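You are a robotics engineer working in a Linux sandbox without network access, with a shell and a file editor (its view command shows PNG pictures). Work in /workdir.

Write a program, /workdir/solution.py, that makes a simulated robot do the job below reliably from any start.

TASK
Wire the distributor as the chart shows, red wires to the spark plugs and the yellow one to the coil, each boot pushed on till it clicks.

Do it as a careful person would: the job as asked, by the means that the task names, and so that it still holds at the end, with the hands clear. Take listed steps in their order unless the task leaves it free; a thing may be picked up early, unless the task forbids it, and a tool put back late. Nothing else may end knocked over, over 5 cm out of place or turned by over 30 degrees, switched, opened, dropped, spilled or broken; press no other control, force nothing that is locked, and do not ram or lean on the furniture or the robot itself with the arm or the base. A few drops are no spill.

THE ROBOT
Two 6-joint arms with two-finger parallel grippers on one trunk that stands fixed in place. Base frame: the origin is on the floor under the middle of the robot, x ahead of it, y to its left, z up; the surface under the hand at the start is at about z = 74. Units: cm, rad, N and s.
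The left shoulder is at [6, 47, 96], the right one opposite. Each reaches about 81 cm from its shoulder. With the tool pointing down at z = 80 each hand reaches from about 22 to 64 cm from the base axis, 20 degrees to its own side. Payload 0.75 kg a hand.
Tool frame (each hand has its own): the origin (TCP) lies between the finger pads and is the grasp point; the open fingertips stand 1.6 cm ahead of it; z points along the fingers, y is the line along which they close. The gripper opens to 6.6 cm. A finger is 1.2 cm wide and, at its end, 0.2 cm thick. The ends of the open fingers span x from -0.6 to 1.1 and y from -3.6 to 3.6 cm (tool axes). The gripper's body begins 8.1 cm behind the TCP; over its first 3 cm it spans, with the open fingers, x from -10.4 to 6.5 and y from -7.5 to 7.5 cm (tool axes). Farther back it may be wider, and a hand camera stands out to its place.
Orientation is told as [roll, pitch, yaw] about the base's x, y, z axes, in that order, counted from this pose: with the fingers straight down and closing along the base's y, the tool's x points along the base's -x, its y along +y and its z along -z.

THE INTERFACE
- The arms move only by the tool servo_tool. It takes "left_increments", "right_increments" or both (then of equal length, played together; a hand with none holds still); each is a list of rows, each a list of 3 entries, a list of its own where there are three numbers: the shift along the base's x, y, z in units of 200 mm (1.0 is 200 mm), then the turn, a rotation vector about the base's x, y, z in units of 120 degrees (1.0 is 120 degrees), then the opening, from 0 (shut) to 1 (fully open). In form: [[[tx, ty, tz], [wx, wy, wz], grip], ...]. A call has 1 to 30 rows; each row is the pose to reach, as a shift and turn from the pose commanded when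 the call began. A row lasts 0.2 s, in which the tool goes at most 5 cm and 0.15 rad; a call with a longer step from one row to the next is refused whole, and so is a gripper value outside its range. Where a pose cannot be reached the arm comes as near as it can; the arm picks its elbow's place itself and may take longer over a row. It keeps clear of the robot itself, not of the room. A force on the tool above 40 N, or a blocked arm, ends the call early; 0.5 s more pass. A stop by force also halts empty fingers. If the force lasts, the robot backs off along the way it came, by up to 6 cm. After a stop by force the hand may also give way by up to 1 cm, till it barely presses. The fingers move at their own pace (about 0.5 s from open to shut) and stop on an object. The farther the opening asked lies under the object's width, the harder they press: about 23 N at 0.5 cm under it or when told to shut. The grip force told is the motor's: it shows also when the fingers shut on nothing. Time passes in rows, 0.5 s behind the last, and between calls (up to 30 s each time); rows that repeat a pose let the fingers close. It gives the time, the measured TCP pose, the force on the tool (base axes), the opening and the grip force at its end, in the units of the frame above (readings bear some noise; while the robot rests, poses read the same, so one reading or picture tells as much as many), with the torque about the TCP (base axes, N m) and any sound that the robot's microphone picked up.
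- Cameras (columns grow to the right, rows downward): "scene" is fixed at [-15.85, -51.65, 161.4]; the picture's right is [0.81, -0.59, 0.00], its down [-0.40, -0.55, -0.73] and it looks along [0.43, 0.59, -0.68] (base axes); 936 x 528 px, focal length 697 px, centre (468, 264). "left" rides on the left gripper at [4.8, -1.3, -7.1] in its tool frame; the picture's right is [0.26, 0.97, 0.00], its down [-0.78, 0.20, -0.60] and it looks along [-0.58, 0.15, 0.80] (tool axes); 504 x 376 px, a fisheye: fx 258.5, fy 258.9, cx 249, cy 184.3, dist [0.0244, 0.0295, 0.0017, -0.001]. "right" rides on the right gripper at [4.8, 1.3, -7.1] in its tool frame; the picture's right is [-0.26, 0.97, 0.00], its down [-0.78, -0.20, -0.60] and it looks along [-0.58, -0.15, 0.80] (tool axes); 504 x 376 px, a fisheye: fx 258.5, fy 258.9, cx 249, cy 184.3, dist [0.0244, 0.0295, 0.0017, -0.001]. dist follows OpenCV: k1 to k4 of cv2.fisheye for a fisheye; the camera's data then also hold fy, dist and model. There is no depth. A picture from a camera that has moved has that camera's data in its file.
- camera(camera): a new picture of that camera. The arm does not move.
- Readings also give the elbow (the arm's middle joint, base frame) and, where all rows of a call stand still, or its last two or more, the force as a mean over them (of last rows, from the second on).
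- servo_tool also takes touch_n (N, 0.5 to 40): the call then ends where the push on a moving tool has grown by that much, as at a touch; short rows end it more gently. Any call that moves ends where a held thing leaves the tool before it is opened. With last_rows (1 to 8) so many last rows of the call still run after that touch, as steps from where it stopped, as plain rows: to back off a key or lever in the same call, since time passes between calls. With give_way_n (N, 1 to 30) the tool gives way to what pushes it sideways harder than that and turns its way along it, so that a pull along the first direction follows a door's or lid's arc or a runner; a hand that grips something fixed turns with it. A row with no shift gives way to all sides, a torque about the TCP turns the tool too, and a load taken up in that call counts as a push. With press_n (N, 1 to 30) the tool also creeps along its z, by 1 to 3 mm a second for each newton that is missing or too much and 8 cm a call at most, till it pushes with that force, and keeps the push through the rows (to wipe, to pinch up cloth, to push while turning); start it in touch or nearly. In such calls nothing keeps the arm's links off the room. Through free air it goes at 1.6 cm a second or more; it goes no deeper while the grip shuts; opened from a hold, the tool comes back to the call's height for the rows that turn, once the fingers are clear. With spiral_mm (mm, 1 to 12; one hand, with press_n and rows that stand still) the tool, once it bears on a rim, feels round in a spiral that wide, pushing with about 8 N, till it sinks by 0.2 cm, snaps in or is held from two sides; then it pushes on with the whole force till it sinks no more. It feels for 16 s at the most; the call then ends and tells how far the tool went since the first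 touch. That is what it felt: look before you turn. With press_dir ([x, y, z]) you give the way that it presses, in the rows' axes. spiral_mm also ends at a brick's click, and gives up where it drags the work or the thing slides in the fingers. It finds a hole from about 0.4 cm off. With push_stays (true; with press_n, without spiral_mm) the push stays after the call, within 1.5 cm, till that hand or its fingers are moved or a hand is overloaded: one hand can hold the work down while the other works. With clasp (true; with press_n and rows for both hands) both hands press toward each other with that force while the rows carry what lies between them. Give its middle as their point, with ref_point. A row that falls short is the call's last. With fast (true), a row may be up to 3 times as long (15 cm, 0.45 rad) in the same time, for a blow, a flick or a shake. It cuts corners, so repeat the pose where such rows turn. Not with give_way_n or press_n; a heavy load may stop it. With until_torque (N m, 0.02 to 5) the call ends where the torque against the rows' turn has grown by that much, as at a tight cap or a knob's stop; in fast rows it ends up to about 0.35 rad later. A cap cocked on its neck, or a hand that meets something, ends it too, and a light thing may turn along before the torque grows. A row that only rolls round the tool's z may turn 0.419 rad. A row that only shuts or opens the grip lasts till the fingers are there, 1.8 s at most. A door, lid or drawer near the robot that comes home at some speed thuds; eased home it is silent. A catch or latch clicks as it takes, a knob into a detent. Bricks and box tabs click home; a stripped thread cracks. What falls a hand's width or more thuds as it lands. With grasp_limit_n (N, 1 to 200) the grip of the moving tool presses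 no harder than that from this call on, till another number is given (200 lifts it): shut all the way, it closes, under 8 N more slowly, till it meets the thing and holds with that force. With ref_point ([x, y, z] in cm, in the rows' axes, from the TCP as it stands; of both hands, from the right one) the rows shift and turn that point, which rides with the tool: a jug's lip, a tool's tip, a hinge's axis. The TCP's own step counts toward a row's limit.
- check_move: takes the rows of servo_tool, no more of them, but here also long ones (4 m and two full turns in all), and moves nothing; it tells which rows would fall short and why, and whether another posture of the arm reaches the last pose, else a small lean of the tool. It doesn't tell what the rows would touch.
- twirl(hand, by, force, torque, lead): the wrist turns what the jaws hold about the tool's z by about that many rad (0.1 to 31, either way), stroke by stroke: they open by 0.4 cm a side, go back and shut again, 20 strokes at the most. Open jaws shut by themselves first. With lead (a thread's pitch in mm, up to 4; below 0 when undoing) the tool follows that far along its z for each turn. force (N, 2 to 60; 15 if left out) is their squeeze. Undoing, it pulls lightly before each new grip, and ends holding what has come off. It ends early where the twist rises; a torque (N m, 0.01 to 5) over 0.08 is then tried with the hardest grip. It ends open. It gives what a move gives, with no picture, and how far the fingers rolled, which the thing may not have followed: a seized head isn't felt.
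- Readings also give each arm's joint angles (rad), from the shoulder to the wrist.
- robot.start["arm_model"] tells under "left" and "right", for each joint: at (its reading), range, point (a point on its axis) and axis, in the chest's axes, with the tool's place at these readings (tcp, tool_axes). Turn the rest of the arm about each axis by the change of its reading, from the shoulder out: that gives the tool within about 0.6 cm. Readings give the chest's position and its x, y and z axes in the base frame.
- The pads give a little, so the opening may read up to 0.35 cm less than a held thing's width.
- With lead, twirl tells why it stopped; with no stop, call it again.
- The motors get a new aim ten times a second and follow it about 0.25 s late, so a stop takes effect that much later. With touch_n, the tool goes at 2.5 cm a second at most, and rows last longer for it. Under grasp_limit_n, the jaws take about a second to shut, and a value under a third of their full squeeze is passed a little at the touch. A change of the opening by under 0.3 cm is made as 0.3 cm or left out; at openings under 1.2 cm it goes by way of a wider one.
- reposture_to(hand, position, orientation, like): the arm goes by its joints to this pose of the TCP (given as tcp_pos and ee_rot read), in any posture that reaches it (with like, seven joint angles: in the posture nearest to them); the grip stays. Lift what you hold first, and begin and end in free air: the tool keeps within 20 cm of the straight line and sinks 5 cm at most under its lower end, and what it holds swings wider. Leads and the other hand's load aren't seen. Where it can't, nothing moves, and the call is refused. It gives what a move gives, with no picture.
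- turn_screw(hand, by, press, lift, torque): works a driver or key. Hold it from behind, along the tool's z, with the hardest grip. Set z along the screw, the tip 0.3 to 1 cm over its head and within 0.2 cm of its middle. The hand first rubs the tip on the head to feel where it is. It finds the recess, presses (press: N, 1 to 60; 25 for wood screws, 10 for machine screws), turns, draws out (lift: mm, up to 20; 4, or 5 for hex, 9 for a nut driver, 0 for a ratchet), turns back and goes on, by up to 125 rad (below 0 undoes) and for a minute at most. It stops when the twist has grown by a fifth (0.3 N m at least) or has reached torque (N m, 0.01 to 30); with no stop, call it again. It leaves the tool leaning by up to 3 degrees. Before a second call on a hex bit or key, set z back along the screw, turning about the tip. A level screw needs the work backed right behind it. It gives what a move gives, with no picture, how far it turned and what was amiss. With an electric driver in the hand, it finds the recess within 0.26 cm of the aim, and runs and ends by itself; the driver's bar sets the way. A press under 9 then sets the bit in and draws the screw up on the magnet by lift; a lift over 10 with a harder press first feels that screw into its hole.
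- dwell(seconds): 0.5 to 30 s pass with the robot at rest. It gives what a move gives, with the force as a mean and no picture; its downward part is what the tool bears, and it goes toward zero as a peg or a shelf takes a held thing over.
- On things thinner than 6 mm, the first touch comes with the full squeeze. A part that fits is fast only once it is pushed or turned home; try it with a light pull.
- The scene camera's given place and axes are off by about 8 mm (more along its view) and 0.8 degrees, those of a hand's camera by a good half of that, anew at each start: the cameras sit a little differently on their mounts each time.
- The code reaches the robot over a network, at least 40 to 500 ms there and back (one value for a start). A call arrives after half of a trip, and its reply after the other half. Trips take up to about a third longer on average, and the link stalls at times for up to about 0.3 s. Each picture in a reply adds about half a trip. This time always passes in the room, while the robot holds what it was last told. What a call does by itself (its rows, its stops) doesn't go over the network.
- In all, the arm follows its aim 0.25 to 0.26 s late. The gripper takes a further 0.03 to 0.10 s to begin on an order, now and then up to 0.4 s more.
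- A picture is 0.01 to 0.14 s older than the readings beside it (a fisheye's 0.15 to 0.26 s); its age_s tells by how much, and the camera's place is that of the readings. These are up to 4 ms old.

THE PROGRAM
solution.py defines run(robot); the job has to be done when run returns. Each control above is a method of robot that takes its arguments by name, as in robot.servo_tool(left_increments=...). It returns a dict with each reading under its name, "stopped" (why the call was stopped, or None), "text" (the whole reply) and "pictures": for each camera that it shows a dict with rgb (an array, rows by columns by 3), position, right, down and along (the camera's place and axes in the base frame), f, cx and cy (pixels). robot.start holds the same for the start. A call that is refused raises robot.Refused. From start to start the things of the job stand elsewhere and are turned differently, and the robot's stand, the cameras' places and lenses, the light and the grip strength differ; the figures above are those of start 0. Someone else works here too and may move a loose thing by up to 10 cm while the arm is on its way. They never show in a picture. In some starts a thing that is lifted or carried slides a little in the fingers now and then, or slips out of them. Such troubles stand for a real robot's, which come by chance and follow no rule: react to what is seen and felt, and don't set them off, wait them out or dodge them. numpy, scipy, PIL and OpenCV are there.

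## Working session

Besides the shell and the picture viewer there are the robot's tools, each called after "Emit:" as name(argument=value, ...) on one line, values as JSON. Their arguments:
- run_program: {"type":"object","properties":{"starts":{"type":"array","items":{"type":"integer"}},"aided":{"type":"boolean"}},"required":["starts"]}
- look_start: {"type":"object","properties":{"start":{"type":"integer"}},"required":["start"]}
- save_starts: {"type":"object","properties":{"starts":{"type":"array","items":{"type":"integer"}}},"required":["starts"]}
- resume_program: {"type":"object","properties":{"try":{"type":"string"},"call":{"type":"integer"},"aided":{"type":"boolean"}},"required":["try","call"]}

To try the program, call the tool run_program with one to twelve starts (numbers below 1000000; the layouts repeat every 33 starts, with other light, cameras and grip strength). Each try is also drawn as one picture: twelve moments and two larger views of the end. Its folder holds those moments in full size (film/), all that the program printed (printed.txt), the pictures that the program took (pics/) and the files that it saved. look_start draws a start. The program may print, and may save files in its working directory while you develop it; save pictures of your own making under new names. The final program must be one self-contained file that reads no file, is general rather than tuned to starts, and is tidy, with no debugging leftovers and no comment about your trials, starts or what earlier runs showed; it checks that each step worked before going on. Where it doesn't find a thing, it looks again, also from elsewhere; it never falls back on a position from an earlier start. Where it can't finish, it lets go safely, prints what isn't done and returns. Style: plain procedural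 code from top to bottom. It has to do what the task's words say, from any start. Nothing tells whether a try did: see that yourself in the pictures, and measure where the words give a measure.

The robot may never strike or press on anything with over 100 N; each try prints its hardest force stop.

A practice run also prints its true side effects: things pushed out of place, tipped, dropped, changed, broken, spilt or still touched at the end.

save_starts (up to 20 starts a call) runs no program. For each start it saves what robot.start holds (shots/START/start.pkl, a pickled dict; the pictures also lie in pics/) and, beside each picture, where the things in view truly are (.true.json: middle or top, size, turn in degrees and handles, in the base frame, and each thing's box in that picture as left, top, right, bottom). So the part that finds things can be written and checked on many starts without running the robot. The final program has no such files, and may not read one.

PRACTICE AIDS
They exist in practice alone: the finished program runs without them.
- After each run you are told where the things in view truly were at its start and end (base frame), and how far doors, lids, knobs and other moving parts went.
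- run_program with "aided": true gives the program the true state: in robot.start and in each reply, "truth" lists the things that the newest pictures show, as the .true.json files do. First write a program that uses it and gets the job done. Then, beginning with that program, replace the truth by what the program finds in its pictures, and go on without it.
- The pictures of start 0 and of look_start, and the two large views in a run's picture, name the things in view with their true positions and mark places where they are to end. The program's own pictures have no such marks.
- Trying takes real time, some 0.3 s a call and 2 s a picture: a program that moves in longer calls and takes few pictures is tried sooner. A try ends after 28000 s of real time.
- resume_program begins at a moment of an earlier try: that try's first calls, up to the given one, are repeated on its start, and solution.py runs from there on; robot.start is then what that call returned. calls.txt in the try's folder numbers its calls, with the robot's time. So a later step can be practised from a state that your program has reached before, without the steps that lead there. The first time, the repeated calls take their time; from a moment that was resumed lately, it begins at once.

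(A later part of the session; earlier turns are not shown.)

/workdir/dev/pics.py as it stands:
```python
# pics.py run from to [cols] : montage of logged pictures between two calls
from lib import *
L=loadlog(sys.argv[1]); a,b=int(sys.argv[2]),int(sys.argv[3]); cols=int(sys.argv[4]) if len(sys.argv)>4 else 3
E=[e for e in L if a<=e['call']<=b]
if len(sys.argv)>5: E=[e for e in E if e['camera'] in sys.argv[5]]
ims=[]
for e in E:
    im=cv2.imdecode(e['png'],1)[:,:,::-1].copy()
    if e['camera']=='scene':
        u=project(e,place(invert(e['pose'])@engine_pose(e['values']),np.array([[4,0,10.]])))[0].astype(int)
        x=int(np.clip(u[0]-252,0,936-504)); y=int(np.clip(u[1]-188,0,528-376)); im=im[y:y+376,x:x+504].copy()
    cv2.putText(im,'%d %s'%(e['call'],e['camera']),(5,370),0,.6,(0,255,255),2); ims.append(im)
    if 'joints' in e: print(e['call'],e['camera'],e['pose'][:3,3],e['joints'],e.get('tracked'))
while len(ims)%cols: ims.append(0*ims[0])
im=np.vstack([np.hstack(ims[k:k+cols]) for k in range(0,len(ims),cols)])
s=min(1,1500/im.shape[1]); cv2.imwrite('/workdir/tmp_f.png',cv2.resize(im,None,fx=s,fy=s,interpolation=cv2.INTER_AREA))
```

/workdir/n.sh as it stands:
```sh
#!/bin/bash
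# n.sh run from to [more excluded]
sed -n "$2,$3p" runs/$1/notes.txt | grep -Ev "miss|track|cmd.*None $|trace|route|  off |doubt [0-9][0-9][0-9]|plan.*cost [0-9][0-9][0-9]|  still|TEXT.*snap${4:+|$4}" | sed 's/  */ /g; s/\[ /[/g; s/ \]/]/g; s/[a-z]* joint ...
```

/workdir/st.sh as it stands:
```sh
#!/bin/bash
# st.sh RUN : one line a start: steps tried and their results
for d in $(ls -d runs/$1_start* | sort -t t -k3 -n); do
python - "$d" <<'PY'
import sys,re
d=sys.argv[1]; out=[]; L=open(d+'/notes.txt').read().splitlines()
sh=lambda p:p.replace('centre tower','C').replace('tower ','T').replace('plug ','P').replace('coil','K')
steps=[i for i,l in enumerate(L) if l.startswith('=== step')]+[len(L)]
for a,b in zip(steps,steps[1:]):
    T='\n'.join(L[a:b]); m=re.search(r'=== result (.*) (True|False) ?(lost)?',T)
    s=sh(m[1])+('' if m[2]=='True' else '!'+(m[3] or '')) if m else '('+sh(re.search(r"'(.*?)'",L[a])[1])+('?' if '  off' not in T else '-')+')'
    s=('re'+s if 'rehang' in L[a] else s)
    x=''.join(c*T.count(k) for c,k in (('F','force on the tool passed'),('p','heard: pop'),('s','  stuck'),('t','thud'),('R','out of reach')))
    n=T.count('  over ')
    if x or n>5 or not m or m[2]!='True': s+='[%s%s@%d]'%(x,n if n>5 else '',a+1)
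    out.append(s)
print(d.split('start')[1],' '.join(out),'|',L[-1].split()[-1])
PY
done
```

Emit:
run_program(starts=[165,167,168,169,171,172,175,176,177,179,181,182], aided=true)

```text
start 165: the program ran to its end; ended at 749 s after 339 calls; force stops 0; side effects: none; picture: runs/030_start165/film.png
truly, at the start (base frame, cm): red plug wire middle [40.1, 42.0, 74.4]; red boot middle [25.4, 38.8, 74.9], turned -87.0 degrees; red boot middle [55.1, 40.3, 74.9], turned -87.0 degrees; red plug wire middle [39.0, 47.4, 74.4]; red boot middle [24.4, 43.7, 74.9], turned -85.0 degrees; red boot middle [54.1, 46.2, 74.9], turned -85.0 degrees; red plug wire middle [35.9, 53.3, 74.4]; red boot middle [21.3, 49.6, 74.9], turned -85.0 degrees; red boot middle [51.0, 52.2, 74.9], turned -85.0 degrees; red plug wire middle [48.5, -12.7, 75.0]; red boot middle [33.6, -14.8, 74.9], turned -74.0 degrees; red boot middle [62.3, -6.6, 74.9], turned -75.0 degrees; yellow coil wire middle [41.5, -17.2, 74.4]; yellow boot middle [26.5, -18.5, 74.9], turned -76.0 degrees; yellow boot middle [55.3, -11.2, 74.9], turned -76.0 degrees; float middle [40.0, -77.5, 75.4], turned -90.0 degrees
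truly, at the end (base frame, cm): red plug wire middle [38.1, 14.1, 94.5]; red boot middle [42.7, 11.0, 85.5], turned -36.0 degrees; red boot middle [34.1, 17.6, 86.9], turned 122.0 degrees; red plug wire middle [35.5, 16.6, 93.8]; red boot middle [28.9, 12.4, 86.9], turned -75.0 degrees; red boot middle [42.7, 19.0, 85.5], turned 77.0 degrees; red plug wire middle [35.5, 23.1, 93.7]; red boot middle [28.9, 17.6, 86.9], turned -81.0 degrees; red boot middle [42.7, 27.0, 85.5], turned 72.0 degrees; red plug wire middle [38.0, 6.3, 94.0]; red boot middle [34.1, 12.4, 86.9], turned -65.0 degrees; red boot middle [42.7, 3.0, 85.5], turned 133.0 degrees; yellow coil wire middle [33.2, 9.8, 95.7]; yellow boot middle [31.4, 15.0, 88.1], turned -24.0 degrees; yellow boot middle [31.0, 2.5, 87.9], turned 111.0 degrees; booster middle [30.5, -77.5, 75.8], turned -20.0 degrees

start 167: the program ran to its end; ended at 700 s after 362 calls; force stops 0; side effects: none; picture: runs/030_start167/film.png
truly, at the start (base frame, cm): red plug wire middle [40.3, 31.5, 74.4]; red boot middle [25.8, 27.5, 74.9], turned -84.0 degrees; red boot middle [55.5, 30.8, 74.9], turned -83.0 degrees; red plug wire middle [41.1, 38.5, 74.4]; red boot middle [27.1, 32.7, 74.9], turned -77.0 degrees; red boot middle [56.1, 39.5, 74.9], turned -77.0 degrees; red plug wire middle [42.8, 45.5, 74.4]; red boot middle [28.0, 42.4, 74.9], turned -87.0 degrees; red boot middle [57.8, 43.8, 74.9], turned -87.0 degrees; red plug wire middle [48.6, -12.5, 74.4]; red boot middle [33.5, -11.3, 74.9], turned -85.0 degrees; red boot middle [63.2, -8.7, 74.9], turned -85.0 degrees; yellow coil wire middle [40.5, -23.2, 74.4]; yellow boot middle [26.7, -17.2, 74.9], turned -104.0 degrees; yellow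 boot middle [55.6, -24.5, 74.9], turned -104.0 degrees
truly, at the end (base frame, cm): red plug wire middle [39.8, 19.0, 93.4]; red boot middle [33.9, 12.6, 86.9], turned -90.0 degrees; red boot middle [47.7, 22.0, 85.5], turned -4.0 degrees; red plug wire middle [43.4, 8.3, 94.5]; red boot middle [39.1, 12.6, 86.9], turned 115.0 degrees; red boot middle [47.7, 5.8, 85.6], turned -78.0 degrees; red plug wire middle [40.0, 13.1, 93.5]; red boot middle [34.0, 7.5, 87.0], turned -67.0 degrees; red boot middle [47.7, 14.0, 85.5], turned -35.0 degrees; red plug wire middle [43.9, 2.2, 94.4]; red boot middle [39.1, 7.4, 86.9], turned -74.0 degrees; red boot middle [47.7, -2.1, 85.5], turned 106.0 degrees; yellow coil wire middle [36.6, 4.1, 96.2]; yellow boot middle [36.5, 10.0, 88.1], turned -59.0 degrees; yellow boot middle [36.0, -2.6, 87.9], turned 123.0 degrees

start 168: the program ran to its end; ended at 832 s after 384 calls; force stops 0; side effects: none; picture: runs/030_start168/film.png
truly, at the start (base frame, cm): red plug wire middle [37.9, 40.7, 74.4]; red boot middle [22.9, 39.8, 74.9], turned -96.0 degrees; red boot middle [52.5, 36.8, 74.9], turned -96.0 degrees; red plug wire middle [36.0, 46.1, 74.4]; red boot middle [21.1, 44.0, 74.9], turned -91.0 degrees; red boot middle [50.9, 43.4, 74.9], turned -91.0 degrees; red plug wire middle [36.5, 55.3, 74.4]; red boot middle [21.4, 54.1, 74.9], turned -95.0 degrees; red boot middle [51.1, 51.7, 74.9], turned -95.0 degrees; red plug wire middle [44.2, -9.9, 74.4]; red boot middle [29.3, -7.8, 74.9], turned -89.0 degrees; red boot middle [59.1, -7.1, 74.9], turned -89.0 degrees; yellow coil wire middle [37.7, -21.4, 74.4]; yellow boot middle [22.9, -24.4, 74.9], turned -69.0 degrees; yellow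 boot middle [50.8, -13.9, 74.9], turned -69.0 degrees; float middle [40.0, -77.5, 75.4], turned -90.0 degrees
truly, at the end (base frame, cm): red plug wire middle [39.0, 15.1, 94.5]; red boot middle [42.7, 11.0, 85.5], turned -46.0 degrees; red boot middle [34.1, 17.6, 86.9], turned 144.0 degrees; red plug wire middle [35.1, 16.9, 93.8]; red boot middle [28.9, 12.3, 87.0], turned -85.0 degrees; red boot middle [42.7, 19.0, 85.5], turned 34.0 degrees; red plug wire middle [35.4, 23.2, 93.6]; red boot middle [28.9, 17.6, 86.9], turned -85.0 degrees; red boot middle [42.7, 27.0, 85.5], turned 59.0 degrees; red plug wire middle [38.6, 7.3, 94.4]; red boot middle [34.1, 12.4, 86.9], turned -66.0 degrees; red boot middle [42.7, 3.0, 85.5], turned 124.0 degrees; yellow coil wire middle [32.9, 9.9, 95.8]; yellow boot middle [31.4, 15.1, 88.2], turned -46.0 degrees; yellow boot middle [31.0, 2.5, 87.9], turned 135.0 degrees

start 169: the program ran to its end; ended at 728 s after 342 calls; force stops 0; side effects: none; picture: runs/030_start169/film.png
truly, at the start (base frame, cm): red plug wire middle [49.3, 35.3, 74.4]; red boot middle [34.3, 34.1, 74.9], turned -95.0 degrees; red boot middle [64.0, 31.8, 74.9], turned -95.0 degrees; red plug wire middle [47.3, 42.2, 74.4]; red boot middle [32.3, 41.2, 74.9], turned -96.0 degrees; red boot middle [62.0, 38.3, 74.9], turned -96.0 degrees; red plug wire middle [48.1, 51.6, 74.4]; red boot middle [33.9, 46.6, 74.9], turned -80.0 degrees; red boot middle [63.2, 51.9, 74.9], turned -80.0 degrees; red plug wire middle [53.8, -15.2, 74.4]; red boot middle [39.1, -11.4, 74.9], turned -95.0 degrees; red boot middle [68.8, -14.0, 74.9], turned -95.0 degrees; yellow coil wire middle [50.3, -19.7, 74.4]; yellow boot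 middle [35.4, -16.9, 74.9], turned -92.0 degrees; yellow boot middle [65.2, -17.7, 74.9], turned -92.0 degrees
truly, at the end (base frame, cm): red plug wire middle [44.8, 12.7, 93.5]; red boot middle [38.9, 7.4, 86.9], turned -75.0 degrees; red boot middle [52.7, 14.0, 85.5], turned -13.0 degrees; red plug wire middle [45.8, 17.6, 93.9]; red boot middle [38.9, 12.6, 87.0], turned -150.0 degrees; red boot middle [52.7, 22.0, 85.5], turned 8.0 degrees; red plug wire middle [46.6, 7.9, 94.0]; red boot middle [52.7, 6.0, 85.6], turned -26.0 degrees; red boot middle [44.1, 12.7, 86.9], turned 26.0 degrees; red plug wire middle [48.0, 2.0, 94.3]; red boot middle [44.1, 7.5, 86.9], turned -65.0 degrees; red boot middle [52.7, -2.0, 85.5], turned 142.0 degrees; yellow coil wire middle [40.4, 3.8, 96.1]; yellow boot middle [41.5, 10.0, 88.1], turned -112.0 degrees; yellow boot middle [41.0, -2.6, 87.9], turned 108.0 degrees

start 171: the program ran to its end; ended at 802 s after 412 calls; force stops 0; side effects: none; picture: runs/030_start171/film.png
truly, at the start (base frame, cm): red plug wire middle [40.4, 36.8, 74.4]; red boot middle [25.5, 34.5, 74.9], turned -90.0 degrees; red boot middle [55.3, 34.4, 74.9], turned -90.0 degrees; red plug wire middle [42.0, 42.3, 74.4]; red boot middle [27.1, 40.5, 74.9], turned -92.0 degrees; red boot middle [56.8, 39.4, 74.9], turned -92.0 degrees; red plug wire middle [40.7, 52.5, 74.4]; red boot middle [26.9, 46.5, 74.9], turned -75.0 degrees; red boot middle [55.8, 54.0, 74.9], turned -75.0 degrees; red plug wire middle [53.3, -14.1, 74.4]; red boot middle [38.2, -14.2, 74.9], turned -80.0 degrees; red boot middle [67.6, -9.1, 74.9], turned -80.0 degrees; yellow coil wire middle [42.8, -22.3, 74.4]; yellow boot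 middle [28.4, -17.8, 74.9], turned -98.0 degrees; yellow boot middle [57.9, -22.0, 74.9], turned -98.0 degrees; wiring chart middle [73.5, 41.7, 87.3], turned -85.0 degrees
truly, at the end (base frame, cm): red plug wire middle [43.5, 8.9, 94.5]; red boot middle [39.1, 12.7, 86.9], turned 115.0 degrees; red boot middle [47.7, 6.0, 85.5], turned -75.0 degrees; red plug wire middle [39.7, 12.8, 93.5]; red boot middle [33.9, 7.4, 86.9], turned -57.0 degrees; red boot middle [47.7, 14.0, 85.5], turned -26.0 degrees; red plug wire middle [39.7, 19.2, 93.3]; red boot middle [33.9, 12.6, 86.9], turned -85.0 degrees; red boot middle [47.7, 22.0, 85.5], turned -16.0 degrees; red plug wire middle [43.8, 2.4, 94.4]; red boot middle [39.1, 7.5, 86.9], turned -90.0 degrees; red boot middle [47.7, -2.0, 85.5], turned 98.0 degrees; yellow coil wire middle [36.5, 4.0, 96.3]; yellow boot middle [36.5, 10.0, 88.1], turned -88.0 degrees; yellow boot middle [36.0, -2.5, 87.9], turned 99.0 degrees

start 172: the program ran to its end; ended at 794 s after 348 calls; force stops 0; side effects: none; picture: runs/030_start172/film.png
truly, at the start (base frame, cm): red plug wire middle [35.1, 40.8, 74.4]; red boot middle [20.5, 37.0, 74.9], turned -84.0 degrees; red boot middle [50.2, 39.9, 74.9], turned -84.0 degrees; red plug wire middle [35.4, 48.8, 74.4]; red boot middle [20.6, 45.8, 74.9], turned -88.0 degrees; red boot middle [50.4, 47.0, 74.9], turned -88.0 degrees; red plug wire middle [37.0, 57.2, 74.4]; red boot middle [22.2, 54.6, 74.9], turned -89.0 degrees; red boot middle [52.0, 55.1, 74.9], turned -89.0 degrees; red plug wire middle [37.6, -12.0, 74.4]; red boot middle [22.7, -9.7, 74.9], turned -90.0 degrees; red boot middle [52.5, -9.5, 74.9], turned -90.0 degrees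; yellow coil wire middle [37.6, -19.5, 74.4]; yellow boot middle [22.5, -18.7, 74.9], turned -84.0 degrees; yellow boot middle [52.1, -15.5, 74.9], turned -84.0 degrees
truly, at the end (base frame, cm): red plug wire middle [38.0, 13.8, 94.5]; red boot middle [42.7, 11.0, 85.5], turned -35.0 degrees; red boot middle [34.1, 17.6, 86.9], turned 116.0 degrees; red plug wire middle [35.4, 23.2, 93.6]; red boot middle [28.9, 17.6, 86.9], turned -86.0 degrees; red boot middle [42.7, 27.0, 85.5], turned 56.0 degrees; red plug wire middle [34.9, 17.5, 93.6]; red boot middle [28.9, 12.4, 86.9], turned -85.0 degrees; red boot middle [42.7, 19.0, 85.5], turned 5.0 degrees; red plug wire middle [39.6, 8.0, 94.3]; red boot middle [34.1, 12.5, 86.9], turned -68.0 degrees; red boot middle [42.7, 3.0, 85.5], turned 104.0 degrees; yellow coil wire middle [32.6, 9.7, 95.9]; yellow boot middle [31.3, 15.1, 88.2], turned -48.0 degrees; yellow boot middle [31.0, 2.5, 87.9], turned 105.0 degrees; wiring chart middle [68.4, 51.5, 87.3], turned -88.0 degrees

start 175: the program ran to its end; ended at 953 s after 476 calls; force stops 1, the hardest at 40 N; side effects: none; picture: runs/030_start175/film.png
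truly, at the start (base frame, cm): red plug wire middle [44.4, 34.7, 74.4]; red boot middle [29.4, 33.8, 74.9], turned -95.0 degrees; red boot middle [59.0, 30.9, 74.9], turned -95.0 degrees; red plug wire middle [43.9, 43.0, 74.4]; red boot middle [28.9, 42.0, 74.9], turned -95.0 degrees; red boot middle [58.5, 39.2, 74.9], turned -95.0 degrees; red plug wire middle [41.2, 49.9, 74.4]; red boot middle [26.2, 50.9, 74.9], turned -103.0 degrees; red boot middle [55.2, 44.2, 74.9], turned -103.0 degrees; red plug wire middle [45.2, -15.2, 74.4]; red boot middle [30.8, -10.6, 74.9], turned -99.0 degrees; red boot middle [60.3, -15.0, 74.9], turned -99.0 degrees; yellow coil wire middle [41.3, -25.3, 74.4]; yellow boot middle [26.4, -22.9, 74.9], turned -90.0 degrees; yellow boot middle [56.2, -22.9, 74.9], turned -90.0 degrees
truly, at the end (base frame, cm): red plug wire middle [43.2, 8.5, 94.5]; red boot middle [39.1, 12.6, 86.9], turned 105.0 degrees; red boot middle [47.8, 6.0, 85.5], turned -71.0 degrees; red plug wire middle [41.0, 11.3, 93.8]; red boot middle [33.9, 7.4, 86.9], turned -67.0 degrees; red boot middle [47.7, 14.0, 85.5], turned 105.0 degrees; red plug wire middle [39.6, 19.1, 93.4]; red boot middle [33.9, 12.6, 86.9], turned -86.0 degrees; red boot middle [47.7, 22.0, 85.6], turned -11.0 degrees; red plug wire middle [42.4, 0.7, 93.9]; red boot middle [39.2, 7.5, 87.0], turned -95.0 degrees; red boot middle [47.7, -2.0, 85.6], turned -113.0 degrees; yellow coil wire middle [34.7, 3.8, 95.9]; yellow boot middle [36.5, 10.1, 88.1], turned -123.0 degrees; yellow boot middle [36.1, -2.6, 87.9], turned 118.0 degrees

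start 176: the program ran to its end; ended at 825 s after 407 calls; force stops 0; side effects: none; picture: runs/030_start176/film.png
truly, at the start (base frame, cm): red plug wire middle [44.8, 36.5, 74.4]; red boot middle [29.8, 35.4, 74.9], turned -95.0 degrees; red boot middle [59.4, 32.8, 74.9], turned -95.0 degrees; red plug wire middle [41.3, 41.9, 74.4]; red boot middle [26.2, 41.1, 74.9], turned -96.0 degrees; red boot middle [55.9, 37.9, 74.9], turned -96.0 degrees; red plug wire middle [41.5, 49.7, 74.4]; red boot middle [26.8, 46.4, 74.9], turned -86.0 degrees; red boot middle [56.5, 48.2, 74.9], turned -87.0 degrees; red plug wire middle [50.9, -14.3, 74.5]; red boot middle [36.2, -11.3, 74.9], turned -93.0 degrees; red boot middle [66.0, -12.8, 74.9], turned -93.0 degrees; yellow coil wire middle [42.8, -22.9, 74.4]; yellow boot middle [27.9, -25.0, 74.9], turned -72.0 degrees; yellow boot middle [56.3, -16.0, 74.9], turned -72.0 degrees
truly, at the end (base frame, cm): red plug wire middle [42.6, 8.0, 94.4]; red boot middle [39.1, 12.7, 86.9], turned 105.0 degrees; red boot middle [47.7, 5.9, 85.5], turned -52.0 degrees; red plug wire middle [40.5, 11.6, 93.8]; red boot middle [33.9, 7.4, 86.9], turned -66.0 degrees; red boot middle [47.7, 14.0, 85.5], turned 83.0 degrees; red plug wire middle [39.8, 19.1, 93.3]; red boot middle [33.9, 12.6, 86.9], turned -85.0 degrees; red boot middle [47.7, 22.0, 85.5], turned -14.0 degrees; red plug wire middle [42.1, 1.2, 93.9]; red boot middle [39.1, 7.4, 86.9], turned -93.0 degrees; red boot middle [47.7, -2.0, 85.5], turned 165.0 degrees; yellow coil wire middle [37.9, 4.5, 95.9]; yellow boot middle [36.5, 10.0, 88.1], turned -47.0 degrees; yellow boot middle [36.0, -2.5, 87.9], turned 113.0 degrees

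start 177: the program ran to its end; ended at 736 s after 364 calls; force stops 0; side effects: none; picture: runs/030_start177/film.png
truly, at the start (base frame, cm): red plug wire middle [42.0, 29.6, 74.4]; red boot middle [26.9, 28.4, 74.9], turned -95.0 degrees; red boot middle [56.6, 26.1, 74.9], turned -95.0 degrees; red plug wire middle [42.4, 37.1, 74.4]; red boot middle [27.4, 35.1, 74.9], turned -92.0 degrees; red boot middle [57.2, 34.2, 74.9], turned -92.0 degrees; red plug wire middle [40.9, 46.9, 74.4]; red boot middle [26.4, 42.6, 74.9], turned -83.0 degrees; red boot middle [56.0, 46.5, 74.9], turned -83.0 degrees; red plug wire middle [54.6, -22.0, 74.4]; red boot middle [40.0, -18.5, 74.9], turned -95.0 degrees; red boot middle [69.5, -20.1, 74.9], turned -91.0 degrees; yellow coil wire middle [48.5, -32.0, 74.8]; yellow boot middle [33.4, -33.1, 74.9], turned 85.0 degrees; yellow boot middle [63.2, -35.8, 74.9], turned 85.0 degrees; wiring chart middle [75.5, 42.1, 87.3], turned -102.0 degrees
truly, at the end (base frame, cm): red plug wire middle [39.7, 7.9, 93.4]; red boot middle [33.9, 2.4, 86.9], turned -69.0 degrees; red boot middle [47.7, 9.1, 85.5], turned -13.0 degrees; red plug wire middle [41.9, 2.4, 94.1]; red boot middle [39.1, 7.6, 86.9], turned 111.0 degrees; red boot middle [47.7, 1.0, 85.5], turned -14.0 degrees; red plug wire middle [39.6, 14.3, 93.3]; red boot middle [33.9, 7.6, 86.9], turned -81.0 degrees; red boot middle [47.6, 17.1, 85.5], turned -12.0 degrees; red plug wire middle [43.0, -3.0, 94.3]; red boot middle [39.1, 2.5, 86.9], turned -62.0 degrees; red boot middle [47.7, -7.0, 85.5], turned 145.0 degrees; yellow coil wire middle [36.0, -0.9, 96.2]; yellow boot middle [36.0, -7.5, 87.9], turned 107.0 degrees;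 yellow boot middle [36.5, 5.1, 88.1], turned -66.0 degrees

start 179: the program ran to its end; ended at 655 s after 342 calls; force stops 0; side effects: none; picture: runs/030_start179/film.png
truly, at the start (base frame, cm): red plug wire middle [39.8, 39.9, 74.4]; red boot middle [25.5, 35.2, 74.9], turned -81.0 degrees; red boot middle [54.9, 39.8, 74.9], turned -81.0 degrees; red plug wire middle [41.9, 47.5, 74.4]; red boot middle [26.9, 45.4, 74.9], turned -91.0 degrees; red boot middle [56.7, 44.9, 74.9], turned -91.0 degrees; red plug wire middle [41.5, 55.7, 74.4]; red boot middle [26.4, 55.8, 74.9], turned -99.0 degrees; red boot middle [55.8, 50.9, 74.9], turned -99.0 degrees; red plug wire middle [40.7, -12.5, 74.4]; red boot middle [25.7, -10.5, 74.9], turned -88.0 degrees; red boot middle [55.5, -9.6, 74.9], turned -88.0 degrees; yellow coil wire middle [46.2, -20.1, 74.4]; yellow boot middle [31.3, -22.0, 74.9], turned -74.0 degrees; yellow boot middle [59.8, -13.5, 74.9], turned -73.0 degrees; booster middle [35.5, -77.5, 75.8], turned -20.0 degrees
truly, at the end (base frame, cm): red plug wire middle [44.0, 15.0, 94.5]; red boot middle [47.7, 11.0, 85.5], turned -50.0 degrees; red boot middle [39.1, 17.6, 86.9], turned 142.0 degrees; red plug wire middle [40.8, 16.6, 93.8]; red boot middle [33.9, 12.4, 86.9], turned -71.0 degrees; red boot middle [47.7, 19.1, 85.5], turned 96.0 degrees; red plug wire middle [39.8, 24.0, 93.4]; red boot middle [33.9, 17.6, 87.0], turned -85.0 degrees; red boot middle [47.7, 27.0, 85.5], turned -9.0 degrees; red plug wire middle [42.7, 6.6, 94.1]; red boot middle [39.1, 12.5, 86.9], turned -40.0 degrees; red boot middle [47.7, 3.0, 85.5], turned -168.0 degrees; yellow coil wire middle [36.0, 9.0, 96.2];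 yellow boot middle [36.4, 15.1, 88.1], turned -90.0 degrees; yellow boot middle [36.0, 2.5, 87.9], turned 110.0 degrees; booster middle [35.5, -77.5, 75.8], turned -20.0 degrees

start 181: the program ran to its end; ended at 675 s after 342 calls; force stops 0; side effects: none; picture: runs/030_start181/film.png
truly, at the start (base frame, cm): red plug wire middle [48.3, 30.6, 74.4]; red boot middle [33.6, 26.9, 74.9], turned -85.0 degrees; red boot middle [63.3, 29.5, 74.9], turned -85.0 degrees; red plug wire middle [44.7, 35.2, 74.4]; red boot middle [30.0, 31.8, 74.9], turned -86.0 degrees; red boot middle [59.7, 33.7, 74.9], turned -87.0 degrees; red plug wire middle [48.9, 44.5, 74.4]; red boot middle [34.3, 40.7, 74.9], turned -85.0 degrees; red boot middle [64.0, 43.5, 74.9], turned -85.0 degrees; red plug wire middle [53.8, -22.3, 74.4]; red boot middle [38.8, -20.4, 74.9], turned -88.0 degrees; red boot middle [68.6, -19.2, 74.9], turned -88.0 degrees; yellow coil wire middle [55.1, -28.2, 74.4]; yellow boot middle [40.0, -27.9, 74.9], turned -82.0 degrees; yellow boot middle [69.5, -23.6, 74.9], turned -82.0 degrees
truly, at the end (base frame, cm): red plug wire middle [44.8, 7.8, 93.5]; red boot middle [38.9, 2.4, 86.9], turned -75.0 degrees; red boot middle [52.7, 9.0, 85.5], turned -15.0 degrees; red plug wire middle [47.6, 3.2, 94.3]; red boot middle [52.7, 1.0, 85.5], turned -89.0 degrees; red boot middle [44.1, 7.6, 86.9], turned 26.0 degrees; red plug wire middle [44.6, 14.2, 93.3]; red boot middle [38.9, 7.6, 86.9], turned -68.0 degrees; red boot middle [52.7, 17.0, 85.5], turned -16.0 degrees; red plug wire middle [48.3, -1.9, 94.4]; red boot middle [44.1, 2.4, 86.9], turned -24.0 degrees; red boot middle [52.7, -7.0, 85.5], turned 170.0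 degrees; yellow coil wire middle [41.1, -1.4, 96.2]; yellow boot middle [41.5, 5.1, 88.1], turned -97.0 degrees; yellow boot middle [41.0, -7.5, 87.9], turned 97.0 degrees

start 182: the program ran to its end; ended at 1014 s after 411 calls; force stops 0; side effects: none; picture: runs/030_start182/film.png
truly, at the start (base frame, cm): red plug wire middle [39.6, 37.2, 74.4]; red boot middle [24.8, 34.6, 74.9], turned -89.0 degrees; red boot middle [54.6, 35.0, 74.9], turned -89.0 degrees; red plug wire middle [47.4, 41.8, 74.4]; red boot middle [32.4, 39.8, 74.9], turned -92.0 degrees; red boot middle [62.2, 38.9, 74.9], turned -92.0 degrees; red plug wire middle [46.1, 52.3, 74.4]; red boot middle [31.2, 54.3, 74.9], turned -107.0 degrees; red boot middle [59.7, 45.7, 74.9], turned -107.0 degrees; red plug wire middle [48.2, -16.7, 75.0]; red boot middle [33.3, -15.8, 74.9], turned -86.0 degrees; red boot middle [63.0, -13.6, 74.9], turned -87.0 degrees; yellow coil wire middle [41.1, -17.7, 75.2]; yellow boot middle [26.6, -14.5, 75.0], turned -94.0 degrees; yellow boot middle [56.4, -16.6, 74.9], turned -94.0 degrees
truly, at the end (base frame, cm): red plug wire middle [43.9, 9.0, 94.5]; red boot middle [39.1, 12.6, 86.9], turned 115.0 degrees; red boot middle [47.7, 6.0, 85.5], turned -79.0 degrees; red plug wire middle [47.4, 41.8, 74.4]; red boot middle [32.4, 39.8, 74.9], turned -92.0 degrees; red boot middle [62.2, 38.9, 74.9], turned -92.0 degrees; red plug wire middle [40.0, 12.5, 93.6]; red boot middle [47.7, 14.0, 85.5], turned -15.0 degrees; red plug wire middle [43.5, 1.6, 94.0]; red boot middle [39.1, 7.4, 86.9], turned -16.0 degrees; red boot middle [47.8, -2.0, 85.6], turned 171.0 degrees; yellow coil wire middle [36.3, 3.8, 96.1];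 yellow boot middle [36.5, 10.0, 88.1], turned -51.0 degrees
Not done: no boot on the tower 1
Not done: no boot on the plug 1
```

```bash
cd /workdir && ./st.sh 030 | sort -n
```

```text
165 P3 T3 T4 P4 K C T2 P2 T1 P1 | 339
167 T3 P3 T4 P4 K C T2!lost[@571] T2 P2 T1 P1 | 362
168 P3 T3 T4 P4 K!lost[t@401] K!lost[tt@450] K C T2 P2 T1 P1 | 384
169 T3 P3 T4 P4 K C T2 P2 P1 T1 | 342
171 T3 P3 T4 (P4?)[@315] reT4[p@400] P4 K C T2 P2 T1 P1 | 412
172 P3 T3 T4 P4 K C T2 P2 T1 P1 | 348
175 T3[FF@61] P3 P4 (T4?)[@313] reP4[p@412] (T4?)[@487] reP4[p@572] T4 K C T2 P2 T1 P1 | 476
176 T3 P3 T4 (P4?)[@313] reT4[p@397] P4 K C T2 P2 T1 P1 | 407
177 P3 T3 T4 P4 K C T2 P2 T1 P1 | 364
179 P3 T3 P4 T4 K C T2 P2 T1 P1 | 342
181 T3 P3 P4 T4 C K T2 P2 T1 P1 | 342
182 T3 P3 P4 T4 K C P2 T2 (T1-)[@700] (T1?)[@732] (T1-)[@775] (T1?)[@814] (T1-)[@858] (T1?)[@900] (T1?)[@944] (T1-)[@987] (T1?)[@1033] | 411
```

```bash
cd /workdir && W=170 ./n.sh 030_start182 700 860 "push" | head -90
```

```text
=== step ['tower 1', 'plug 1'] call 276
 option [63.16 39.07 73.51 -1. 0.03 -0.01] doubt 2.9 fit 0.98  TRUE [62.2, 38.9, 74.9] y-92 t90
 plan left [63.16 39.07 73.51 -1. 0.03 -0.01] cost 96.9 slant 47 depth 0.7 roll 300 gap -0.18
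 plan left [63.16 39.07 73.51 -1. 0.03 -0.01] cost 41.1 slant 47 depth 1.0 roll 300 gap 0.05
 plan left [63.16 39.07 73.51 -1. 0.03 -0.01] cost 41.2 slant 47 depth 1.0 roll 300 gap 0.05
 again [62.43 38.91 74.54 -1. 0.04 0.] surprise 0.4 fit 0.93 lying 0.7 TRUE [62.2, 38.9, 74.9] y-92 t90
 plan left [62.43 38.91 74.54 -1. 0.04 0.] cost 56.0 slant 47 depth 1.0 roll 300 gap -0.12
=== step ['tower 1', 'plug 1'] call 287
 option [63.17 39.07 73.44 -1. 0.04 -0.03] doubt 2.9 fit 0.99  TRUE [62.2, 38.9, 74.9] y-92 t90
 plan left [63.17 39.07 73.44 -1. 0.04 -0.03] cost 48.5 slant 47 depth 1.0 aside 0.5 roll 300 gap 0.10
 option [62.54 39.19 74.39 -0.99 -0.03 0.11] doubt 2.9 fit 0.96  TRUE [62.2, 38.9, 74.9] y-92 t90
 plan left [62.54 39.19 74.39 -0.99 -0.03 0.11] cost 60.1 slant 47 depth 1.0 aside -0.5 roll 50 gap -0.05
 plan left [62.54 39.19 74.39 -0.99 -0.03 0.11] cost 74.9 slant 47 depth 1.0 aside 0.5 roll 90 gap -0.09
=== step ['tower 1', 'plug 1'] call 303
 option [63.21 39.07 73.39 -1. 0.04 -0.02] doubt 2.9 fit 0.99  TRUE [62.2, 38.9, 74.9] y-92 t90
 plan left [63.21 39.07 73.39 -1. 0.04 -0.02] cost 48.6 slant 47 depth 1.0 aside 0.5 roll 300 gap 0.10
 option [43.87 20.47 85.95 -0.79 -0.35 0.5] doubt 51.5 fit 0.64  TRUE [47.7, 14.0, 85.5] y-15 t1
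 plan left [43.87 20.47 85.95 -0.79 -0.35 0.5] cost 35.9 slant 47 depth 1.0 roll 250 gap 0.60
 plan left [43.87 20.47 85.95 -0.79 -0.35 0.5] cost 2.4 slant 47 depth 0.3 roll 260 gap 1.70
 moved? [] TRUE [47.7, 14.0, 85.5] y-15 t1
=== step ['tower 1', 'plug 1'] call 316
 option [63.09 39.05 73.62 -1. 0.03 -0.03] doubt 2.9 fit 0.99  TRUE [62.2, 38.9, 74.9] y-92 t90
 plan left [63.09 39.05 73.62 -1. 0.03 -0.03] cost 49.4 slant 47 depth 1.0 roll 300 gap 0.05
 option [62.69 39.33 74.18 -0.99 -0.03 0.12] doubt 2.9 fit 0.99  TRUE [62.2, 38.9, 74.9] y-92 t90
 plan left [62.69 39.33 74.18 -0.99 -0.03 0.12] cost 63.3 slant 47 depth 1.0 roll 90 gap -0.14
 plan left [62.69 39.33 74.18 -0.99 -0.03 0.12] cost 76.1 slant 47 depth 1.0 roll 90 gap -0.14
=== step ['tower 1', 'plug 1'] call 333
```

```bash
cd /workdir && python dev/pics.py 030_start182 276 302 3 >/dev/null; sed -n 700,775p runs/030_start182/notes.txt | grep -v "cmd\|miss" | cut -c1-150 | head -40
```

```text
=== step ['tower 1', 'plug 1'] call 276
  route [18  0  1  0] cost 132 cable lack 2.7
track left blur 2.0 [446] [787] chi2 0.2
  option [63.16 39.07 73.51 -1.    0.03 -0.01] doubt 2.9 fit 0.98 bow [ 0.03  1.   -0.32] TRUE [62.2, 38.9, 74.9] y-92 t90
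  plan left [63.16 39.07 73.51 -1.    0.03 -0.01] cost 96.9 slant 47 depth 0.7 skew 0 aside 0.0 roll 300 gap -0.18
  plan left [63.16 39.07 73.51 -1.    0.03 -0.01] cost 41.1 slant 47 depth 1.0 skew 0 aside 0.0 roll 300 gap 0.05
  plan left [63.16 39.07 73.51 -1.    0.03 -0.01] cost 253.3 slant 55 depth 0.3 skew 0 aside 0.0 roll 320 gap -1.67
  route [0 0 0 0] cost 19 cable lack 0.0
track left blur 1.6 [377] [659] chi2 0.6
  route [0 0 0 0] cost 26 cable lack 0.0
  route [0 0 1 0] cost 55 cable lack 0.0
track right blur 2.1 [396] [709] chi2 0.4
  route [0 0 1 0] cost 55 cable lack 0.0
  plan left [63.16 39.07 73.51 -1.    0.03 -0.01] cost 41.2 slant 47 depth 1.0 skew 0 aside 0.0 roll 300 gap 0.05
  off [  0.81  -0.26  -2.89 -21.69  -8.3   37.96]
  route [0 4 1 0] cost 69 cable lack 0.0
  again [62.43 38.91 74.54 -1.    0.04  0.  ] surprise 0.4 fit 0.93 lying 0.7 TRUE [62.2, 38.9, 74.9] y-92 t90
  plan left [62.43 38.91 74.54 -1.    0.04  0.  ] cost 56.0 slant 47 depth 1.0 skew 0 aside 0.0 roll 300 gap -0.12
  off [-0.01 -0.    0.    0.08  0.17  6.05]
=== step ['tower 1', 'plug 1'] call 287
  route [5 0 1 0] cost 50 cable lack 0.0
track left blur 2.0 [466] [787] chi2 0.2
  option [63.17 39.07 73.44 -1.    0.04 -0.03] doubt 2.9 fit 0.99 bow [ 0.03  1.01 -0.32] TRUE [62.2, 38.9, 74.9] y-92 t90
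  plan left [63.17 39.07 73.44 -1.    0.04 -0.03] cost 381.6 slant 63 depth 1.0 skew 27 aside 0.0 roll 210 gap -3.04
  plan left [63.17 39.07 73.44 -1.    0.04 -0.03] cost 48.5 slant 47 depth 1.0 skew 0 aside 0.5 roll 300 gap 0.10
  plan left [63.17 39.07 73.44 -1.    0.04 -0.03] cost 378.9 slant 55 depth 0.3 skew 0 aside 0.0 roll 330 gap -2.99
  route [0 0 0 0] cost 19 cable lack 0.0
track left blur 1.6 [373] [658] chi2 0.3
  route [0 0 0 0] cost 26 cable lack 0.0
  route [0 0 1 0] cost 54 cable lack 0.0
track right blur 0.7 [407] [721] chi2 0.2
  route [0 0 0 0] cost 20 cable lack 0.0
track right blur 1.8 [342] [602] chi2 0.8
  route [0 0 0 0] cost 38 cable lack 0.0
  route [0 0 1 0] cost 51 cable lack 0.0
track left blur 1.9 [417] [719] chi2 0.7
  route [0 0 1 0] cost 18 cable lack 0.0
track left blur 1.8 [394] [650] chi2 0.4
  route [0 4 1 0] cost 29 cable lack 0.0
track left blur 2.6 [176] [248] chi2 0.8
```

View /workdir/tmp_f.png

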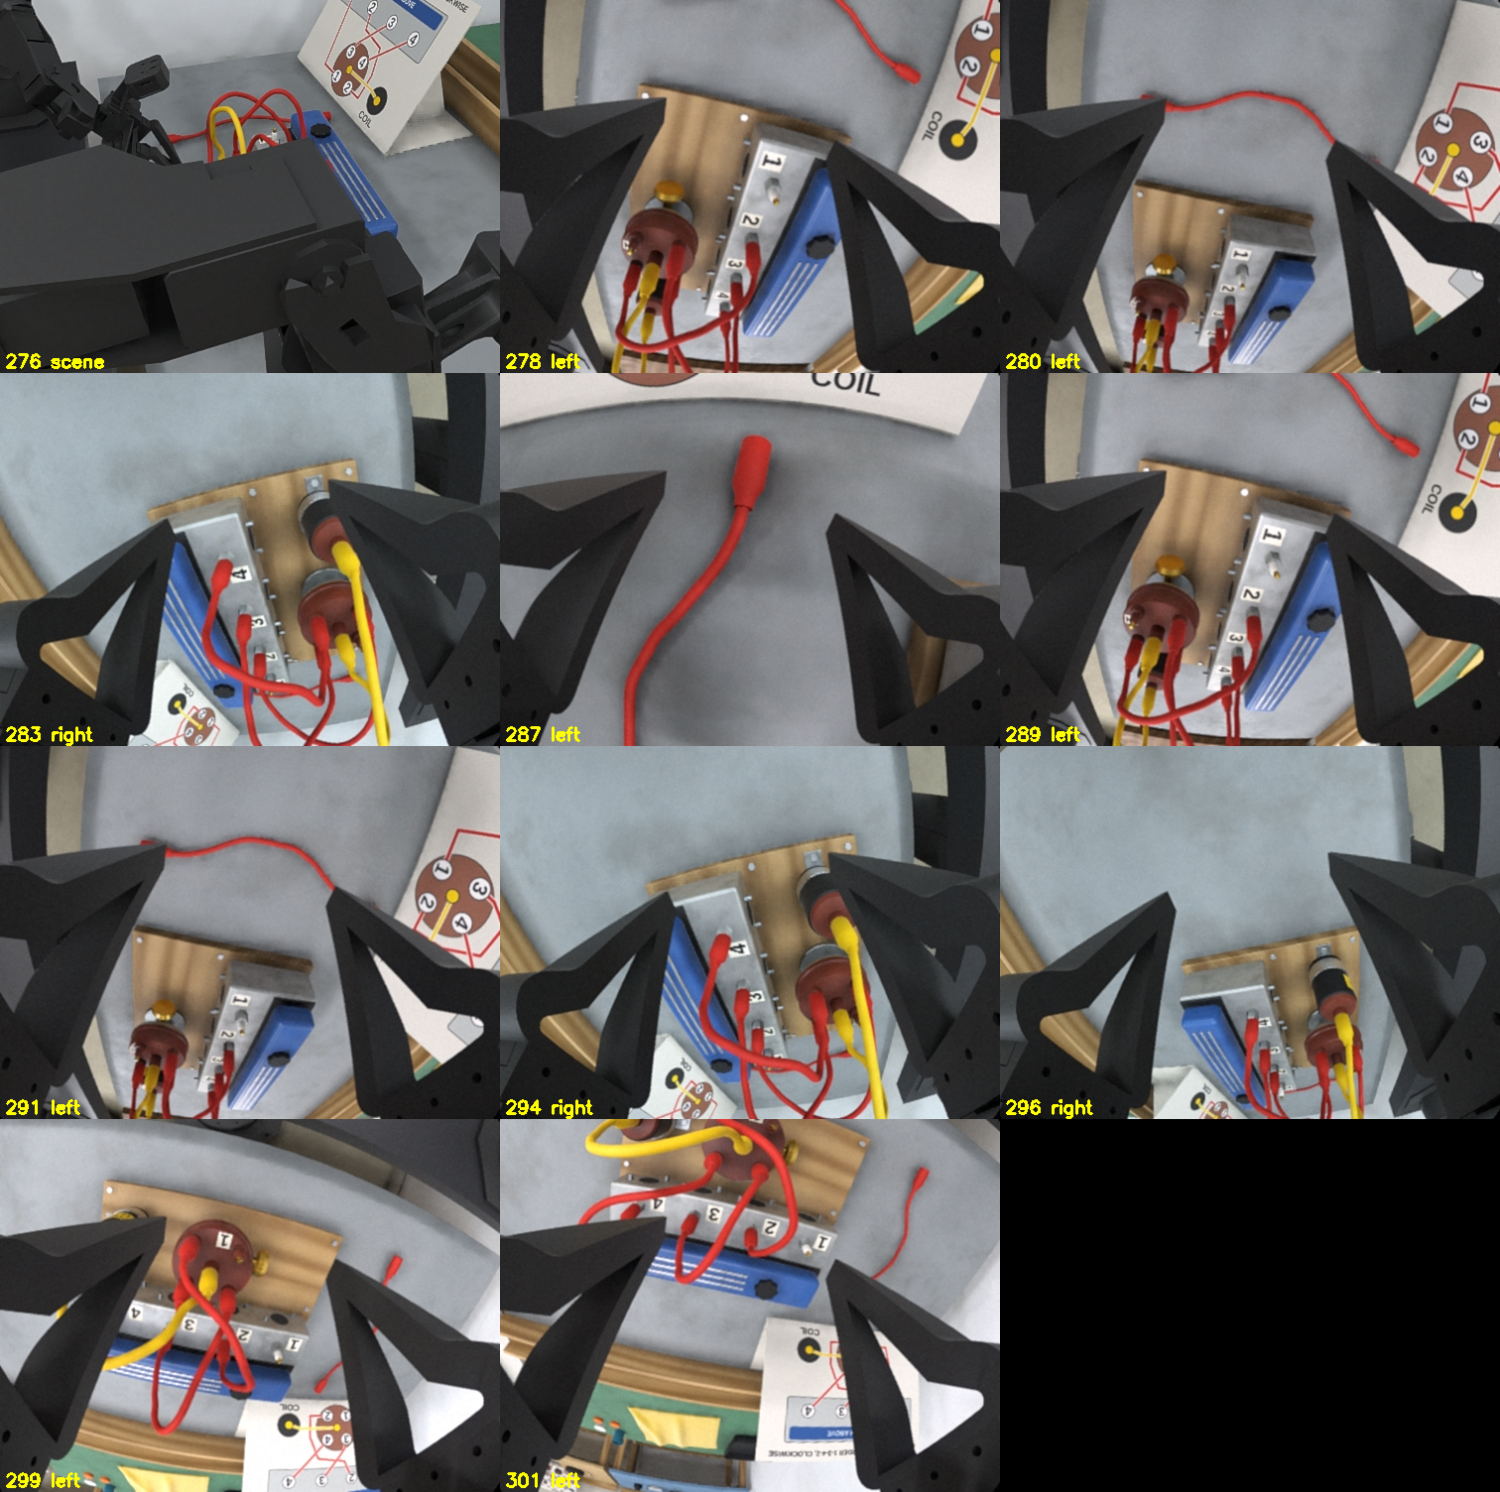

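```bash
cd /workdir && cat dev/t41.py | head -40; python dev/t41.py 029 030 2>&1 | tail -150 | sort | awk '{print}' | grep -E "tower 4|plug 4|coil|centre" | cut -c1-150
```

```text
from lib import *
import re,collections
R=collections.defaultdict(list)
for f in sorted(sum([glob.glob(f'../runs/{r}_start*/notes.txt') for r in sys.argv[1:]],[])):
    L=open(f).read().splitlines(); steps=[i for i,l in enumerate(L) if l.startswith('=== step')]+[len(L)]
    LG=load(f.replace('notes.txt','log.pkl')); F=truth_frame(LG)
    for n,(a,b) in enumerate(zip(steps,steps[1:])):
        if ',' not in L[a]: continue
        T='\n'.join(L[a:b]); m=re.search(r'=== result (.*) True',T)
        if not m or m[1]=='aside' or b==len(L): continue
        post=m[1]; spin=float(re.findall(r'  seat .* spin (\d+)',T)[-1]); call=int(L[b].split()[-1])
        colour='yellow' if post in('coil','centre tower') else 'red'
        roll=re.findall(r'  plan .* skew (-?\d+).* roll (\d+)',T)[-1]
        for e in LG:
            if e['call']<call or not e['truth']: continue
            posts=np.array([middle_of(post_pose(e,p)) for p in e['seated']])
            C=[c for c in trues(e,F,colour) if length(posts-c).min()>1 and c[2]>75.6]
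            if C:
                d=C[0]-post_pose(e,post)[:3,3]
                R[post].append((round(np.degrees(wrap(heading_of(d)-np.radians(spin)))),round(length(d[:2])),int(spin),f.split('/')[2].replace('_start','.'),roll)); break
for p in sorted(R):
    e=np.array([r[0] for r in R[p]]); print(p,len(e),'median',np.median(e),'sorted',np.sort(e))
    print('    ',[r for r in R[p] if abs(r[0])>30])
```

```bash
cd /workdir/dev && sed -i 's/    print(.    .,\[r for r in R\[p\] if abs(r\[0\])>30\])/    if p in ("tower 4","plug 4","coil"): print("    ",[r[:4] for r in R[p]])/' t41.py && python t41.py 029 030 2>&1 | cut -c1-900
```

```text
centre tower 9 median -8.0 sorted [-25  -9  -9  -8  -8  -5  -5  -1   2]
coil 16 median 10.0 sorted [-36 -13 -13 -12 -11   2   7  10  10  10  10  11  11  13  33  33]
     [(11, 24, 110, '029.108'), (-36, 22, 90, '029.122'), (33, 24, 100, '029.131'), (-12, 24, 110, '029.140'), (33, 23, 90, '029.155'), (13, 24, 90, '030.165'), (11, 24, 100, '030.167'), (10, 23, 90, '030.168'), (-13, 24, 100, '030.169'), (-13, 24, 100, '030.171'), (7, 24, 90, '030.172'), (-11, 24, 100, '030.175'), (10, 24, 100, '030.176'), (10, 24, 100, '030.177'), (2, 24, 100, '030.179'), (10, 24, 100, '030.182')]
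plug 1 4 median -12.0 sorted [-20 -16  -8  -7]
plug 2 1 median -21.0 sorted [-21]
plug 3 7 median 11.0 sorted [-21   6   7  11  14  15  16]
plug 4 8 median 5.5 sorted [-5  0  1  3  8  9  9 18]
     [(0, 24, 160, '029.108'), (8, 25, 130, '029.122'), (-5, 25, 130, '029.155'), (3, 24, 160, '029.27'), (9, 24, 160, '030.175'), (18, 24, 160, '030.179'), (1, 24, 170, '030.181'), (9, 23, 170, '030.182')]
tower 1 19 median 7.0 sorted [-6  0  0  3  3  4  5  5  6  7  7  9  9 10 10 10 10 11 12]
tower 2 23 median 7.0 sorted [-21 -17 -13 -11  -1   3   3   4   4   4   6   7   9   9  10  11  11  11  11  12  13  14  17]
tower 3 17 median 11.0 sorted [-29 -18  -9   1   4   4   8   9  11  11  14  18  18  19  20  23  26]
tower 4 16 median 0.5 sorted [-28 -19 -14 -13  -7  -7  -6  -5   6   6   7   7  15  18  21  22]
     [(-7, 24, 310, '029.100'), (7, 24, 310, '029.104'), (15, 24, 300, '029.114'), (7, 25, 310, '029.131'), (6, 25, 310, '029.140'), (-5, 24, 300, '029.145'), (-7, 24, 310, '029.150'), (-19, 23, 310, '029.160'), (-28, 24, 310, '030.165'), (-14, 24, 310, '030.167'), (-6, 24, 310, '030.168'), (6, 25, 310, '030.169'), (21, 25, 310, '030.171'), (-13, 24, 310, '030.172'), (22, 24, 310, '030.176'), (18, 25, 310, '030.177')]
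```

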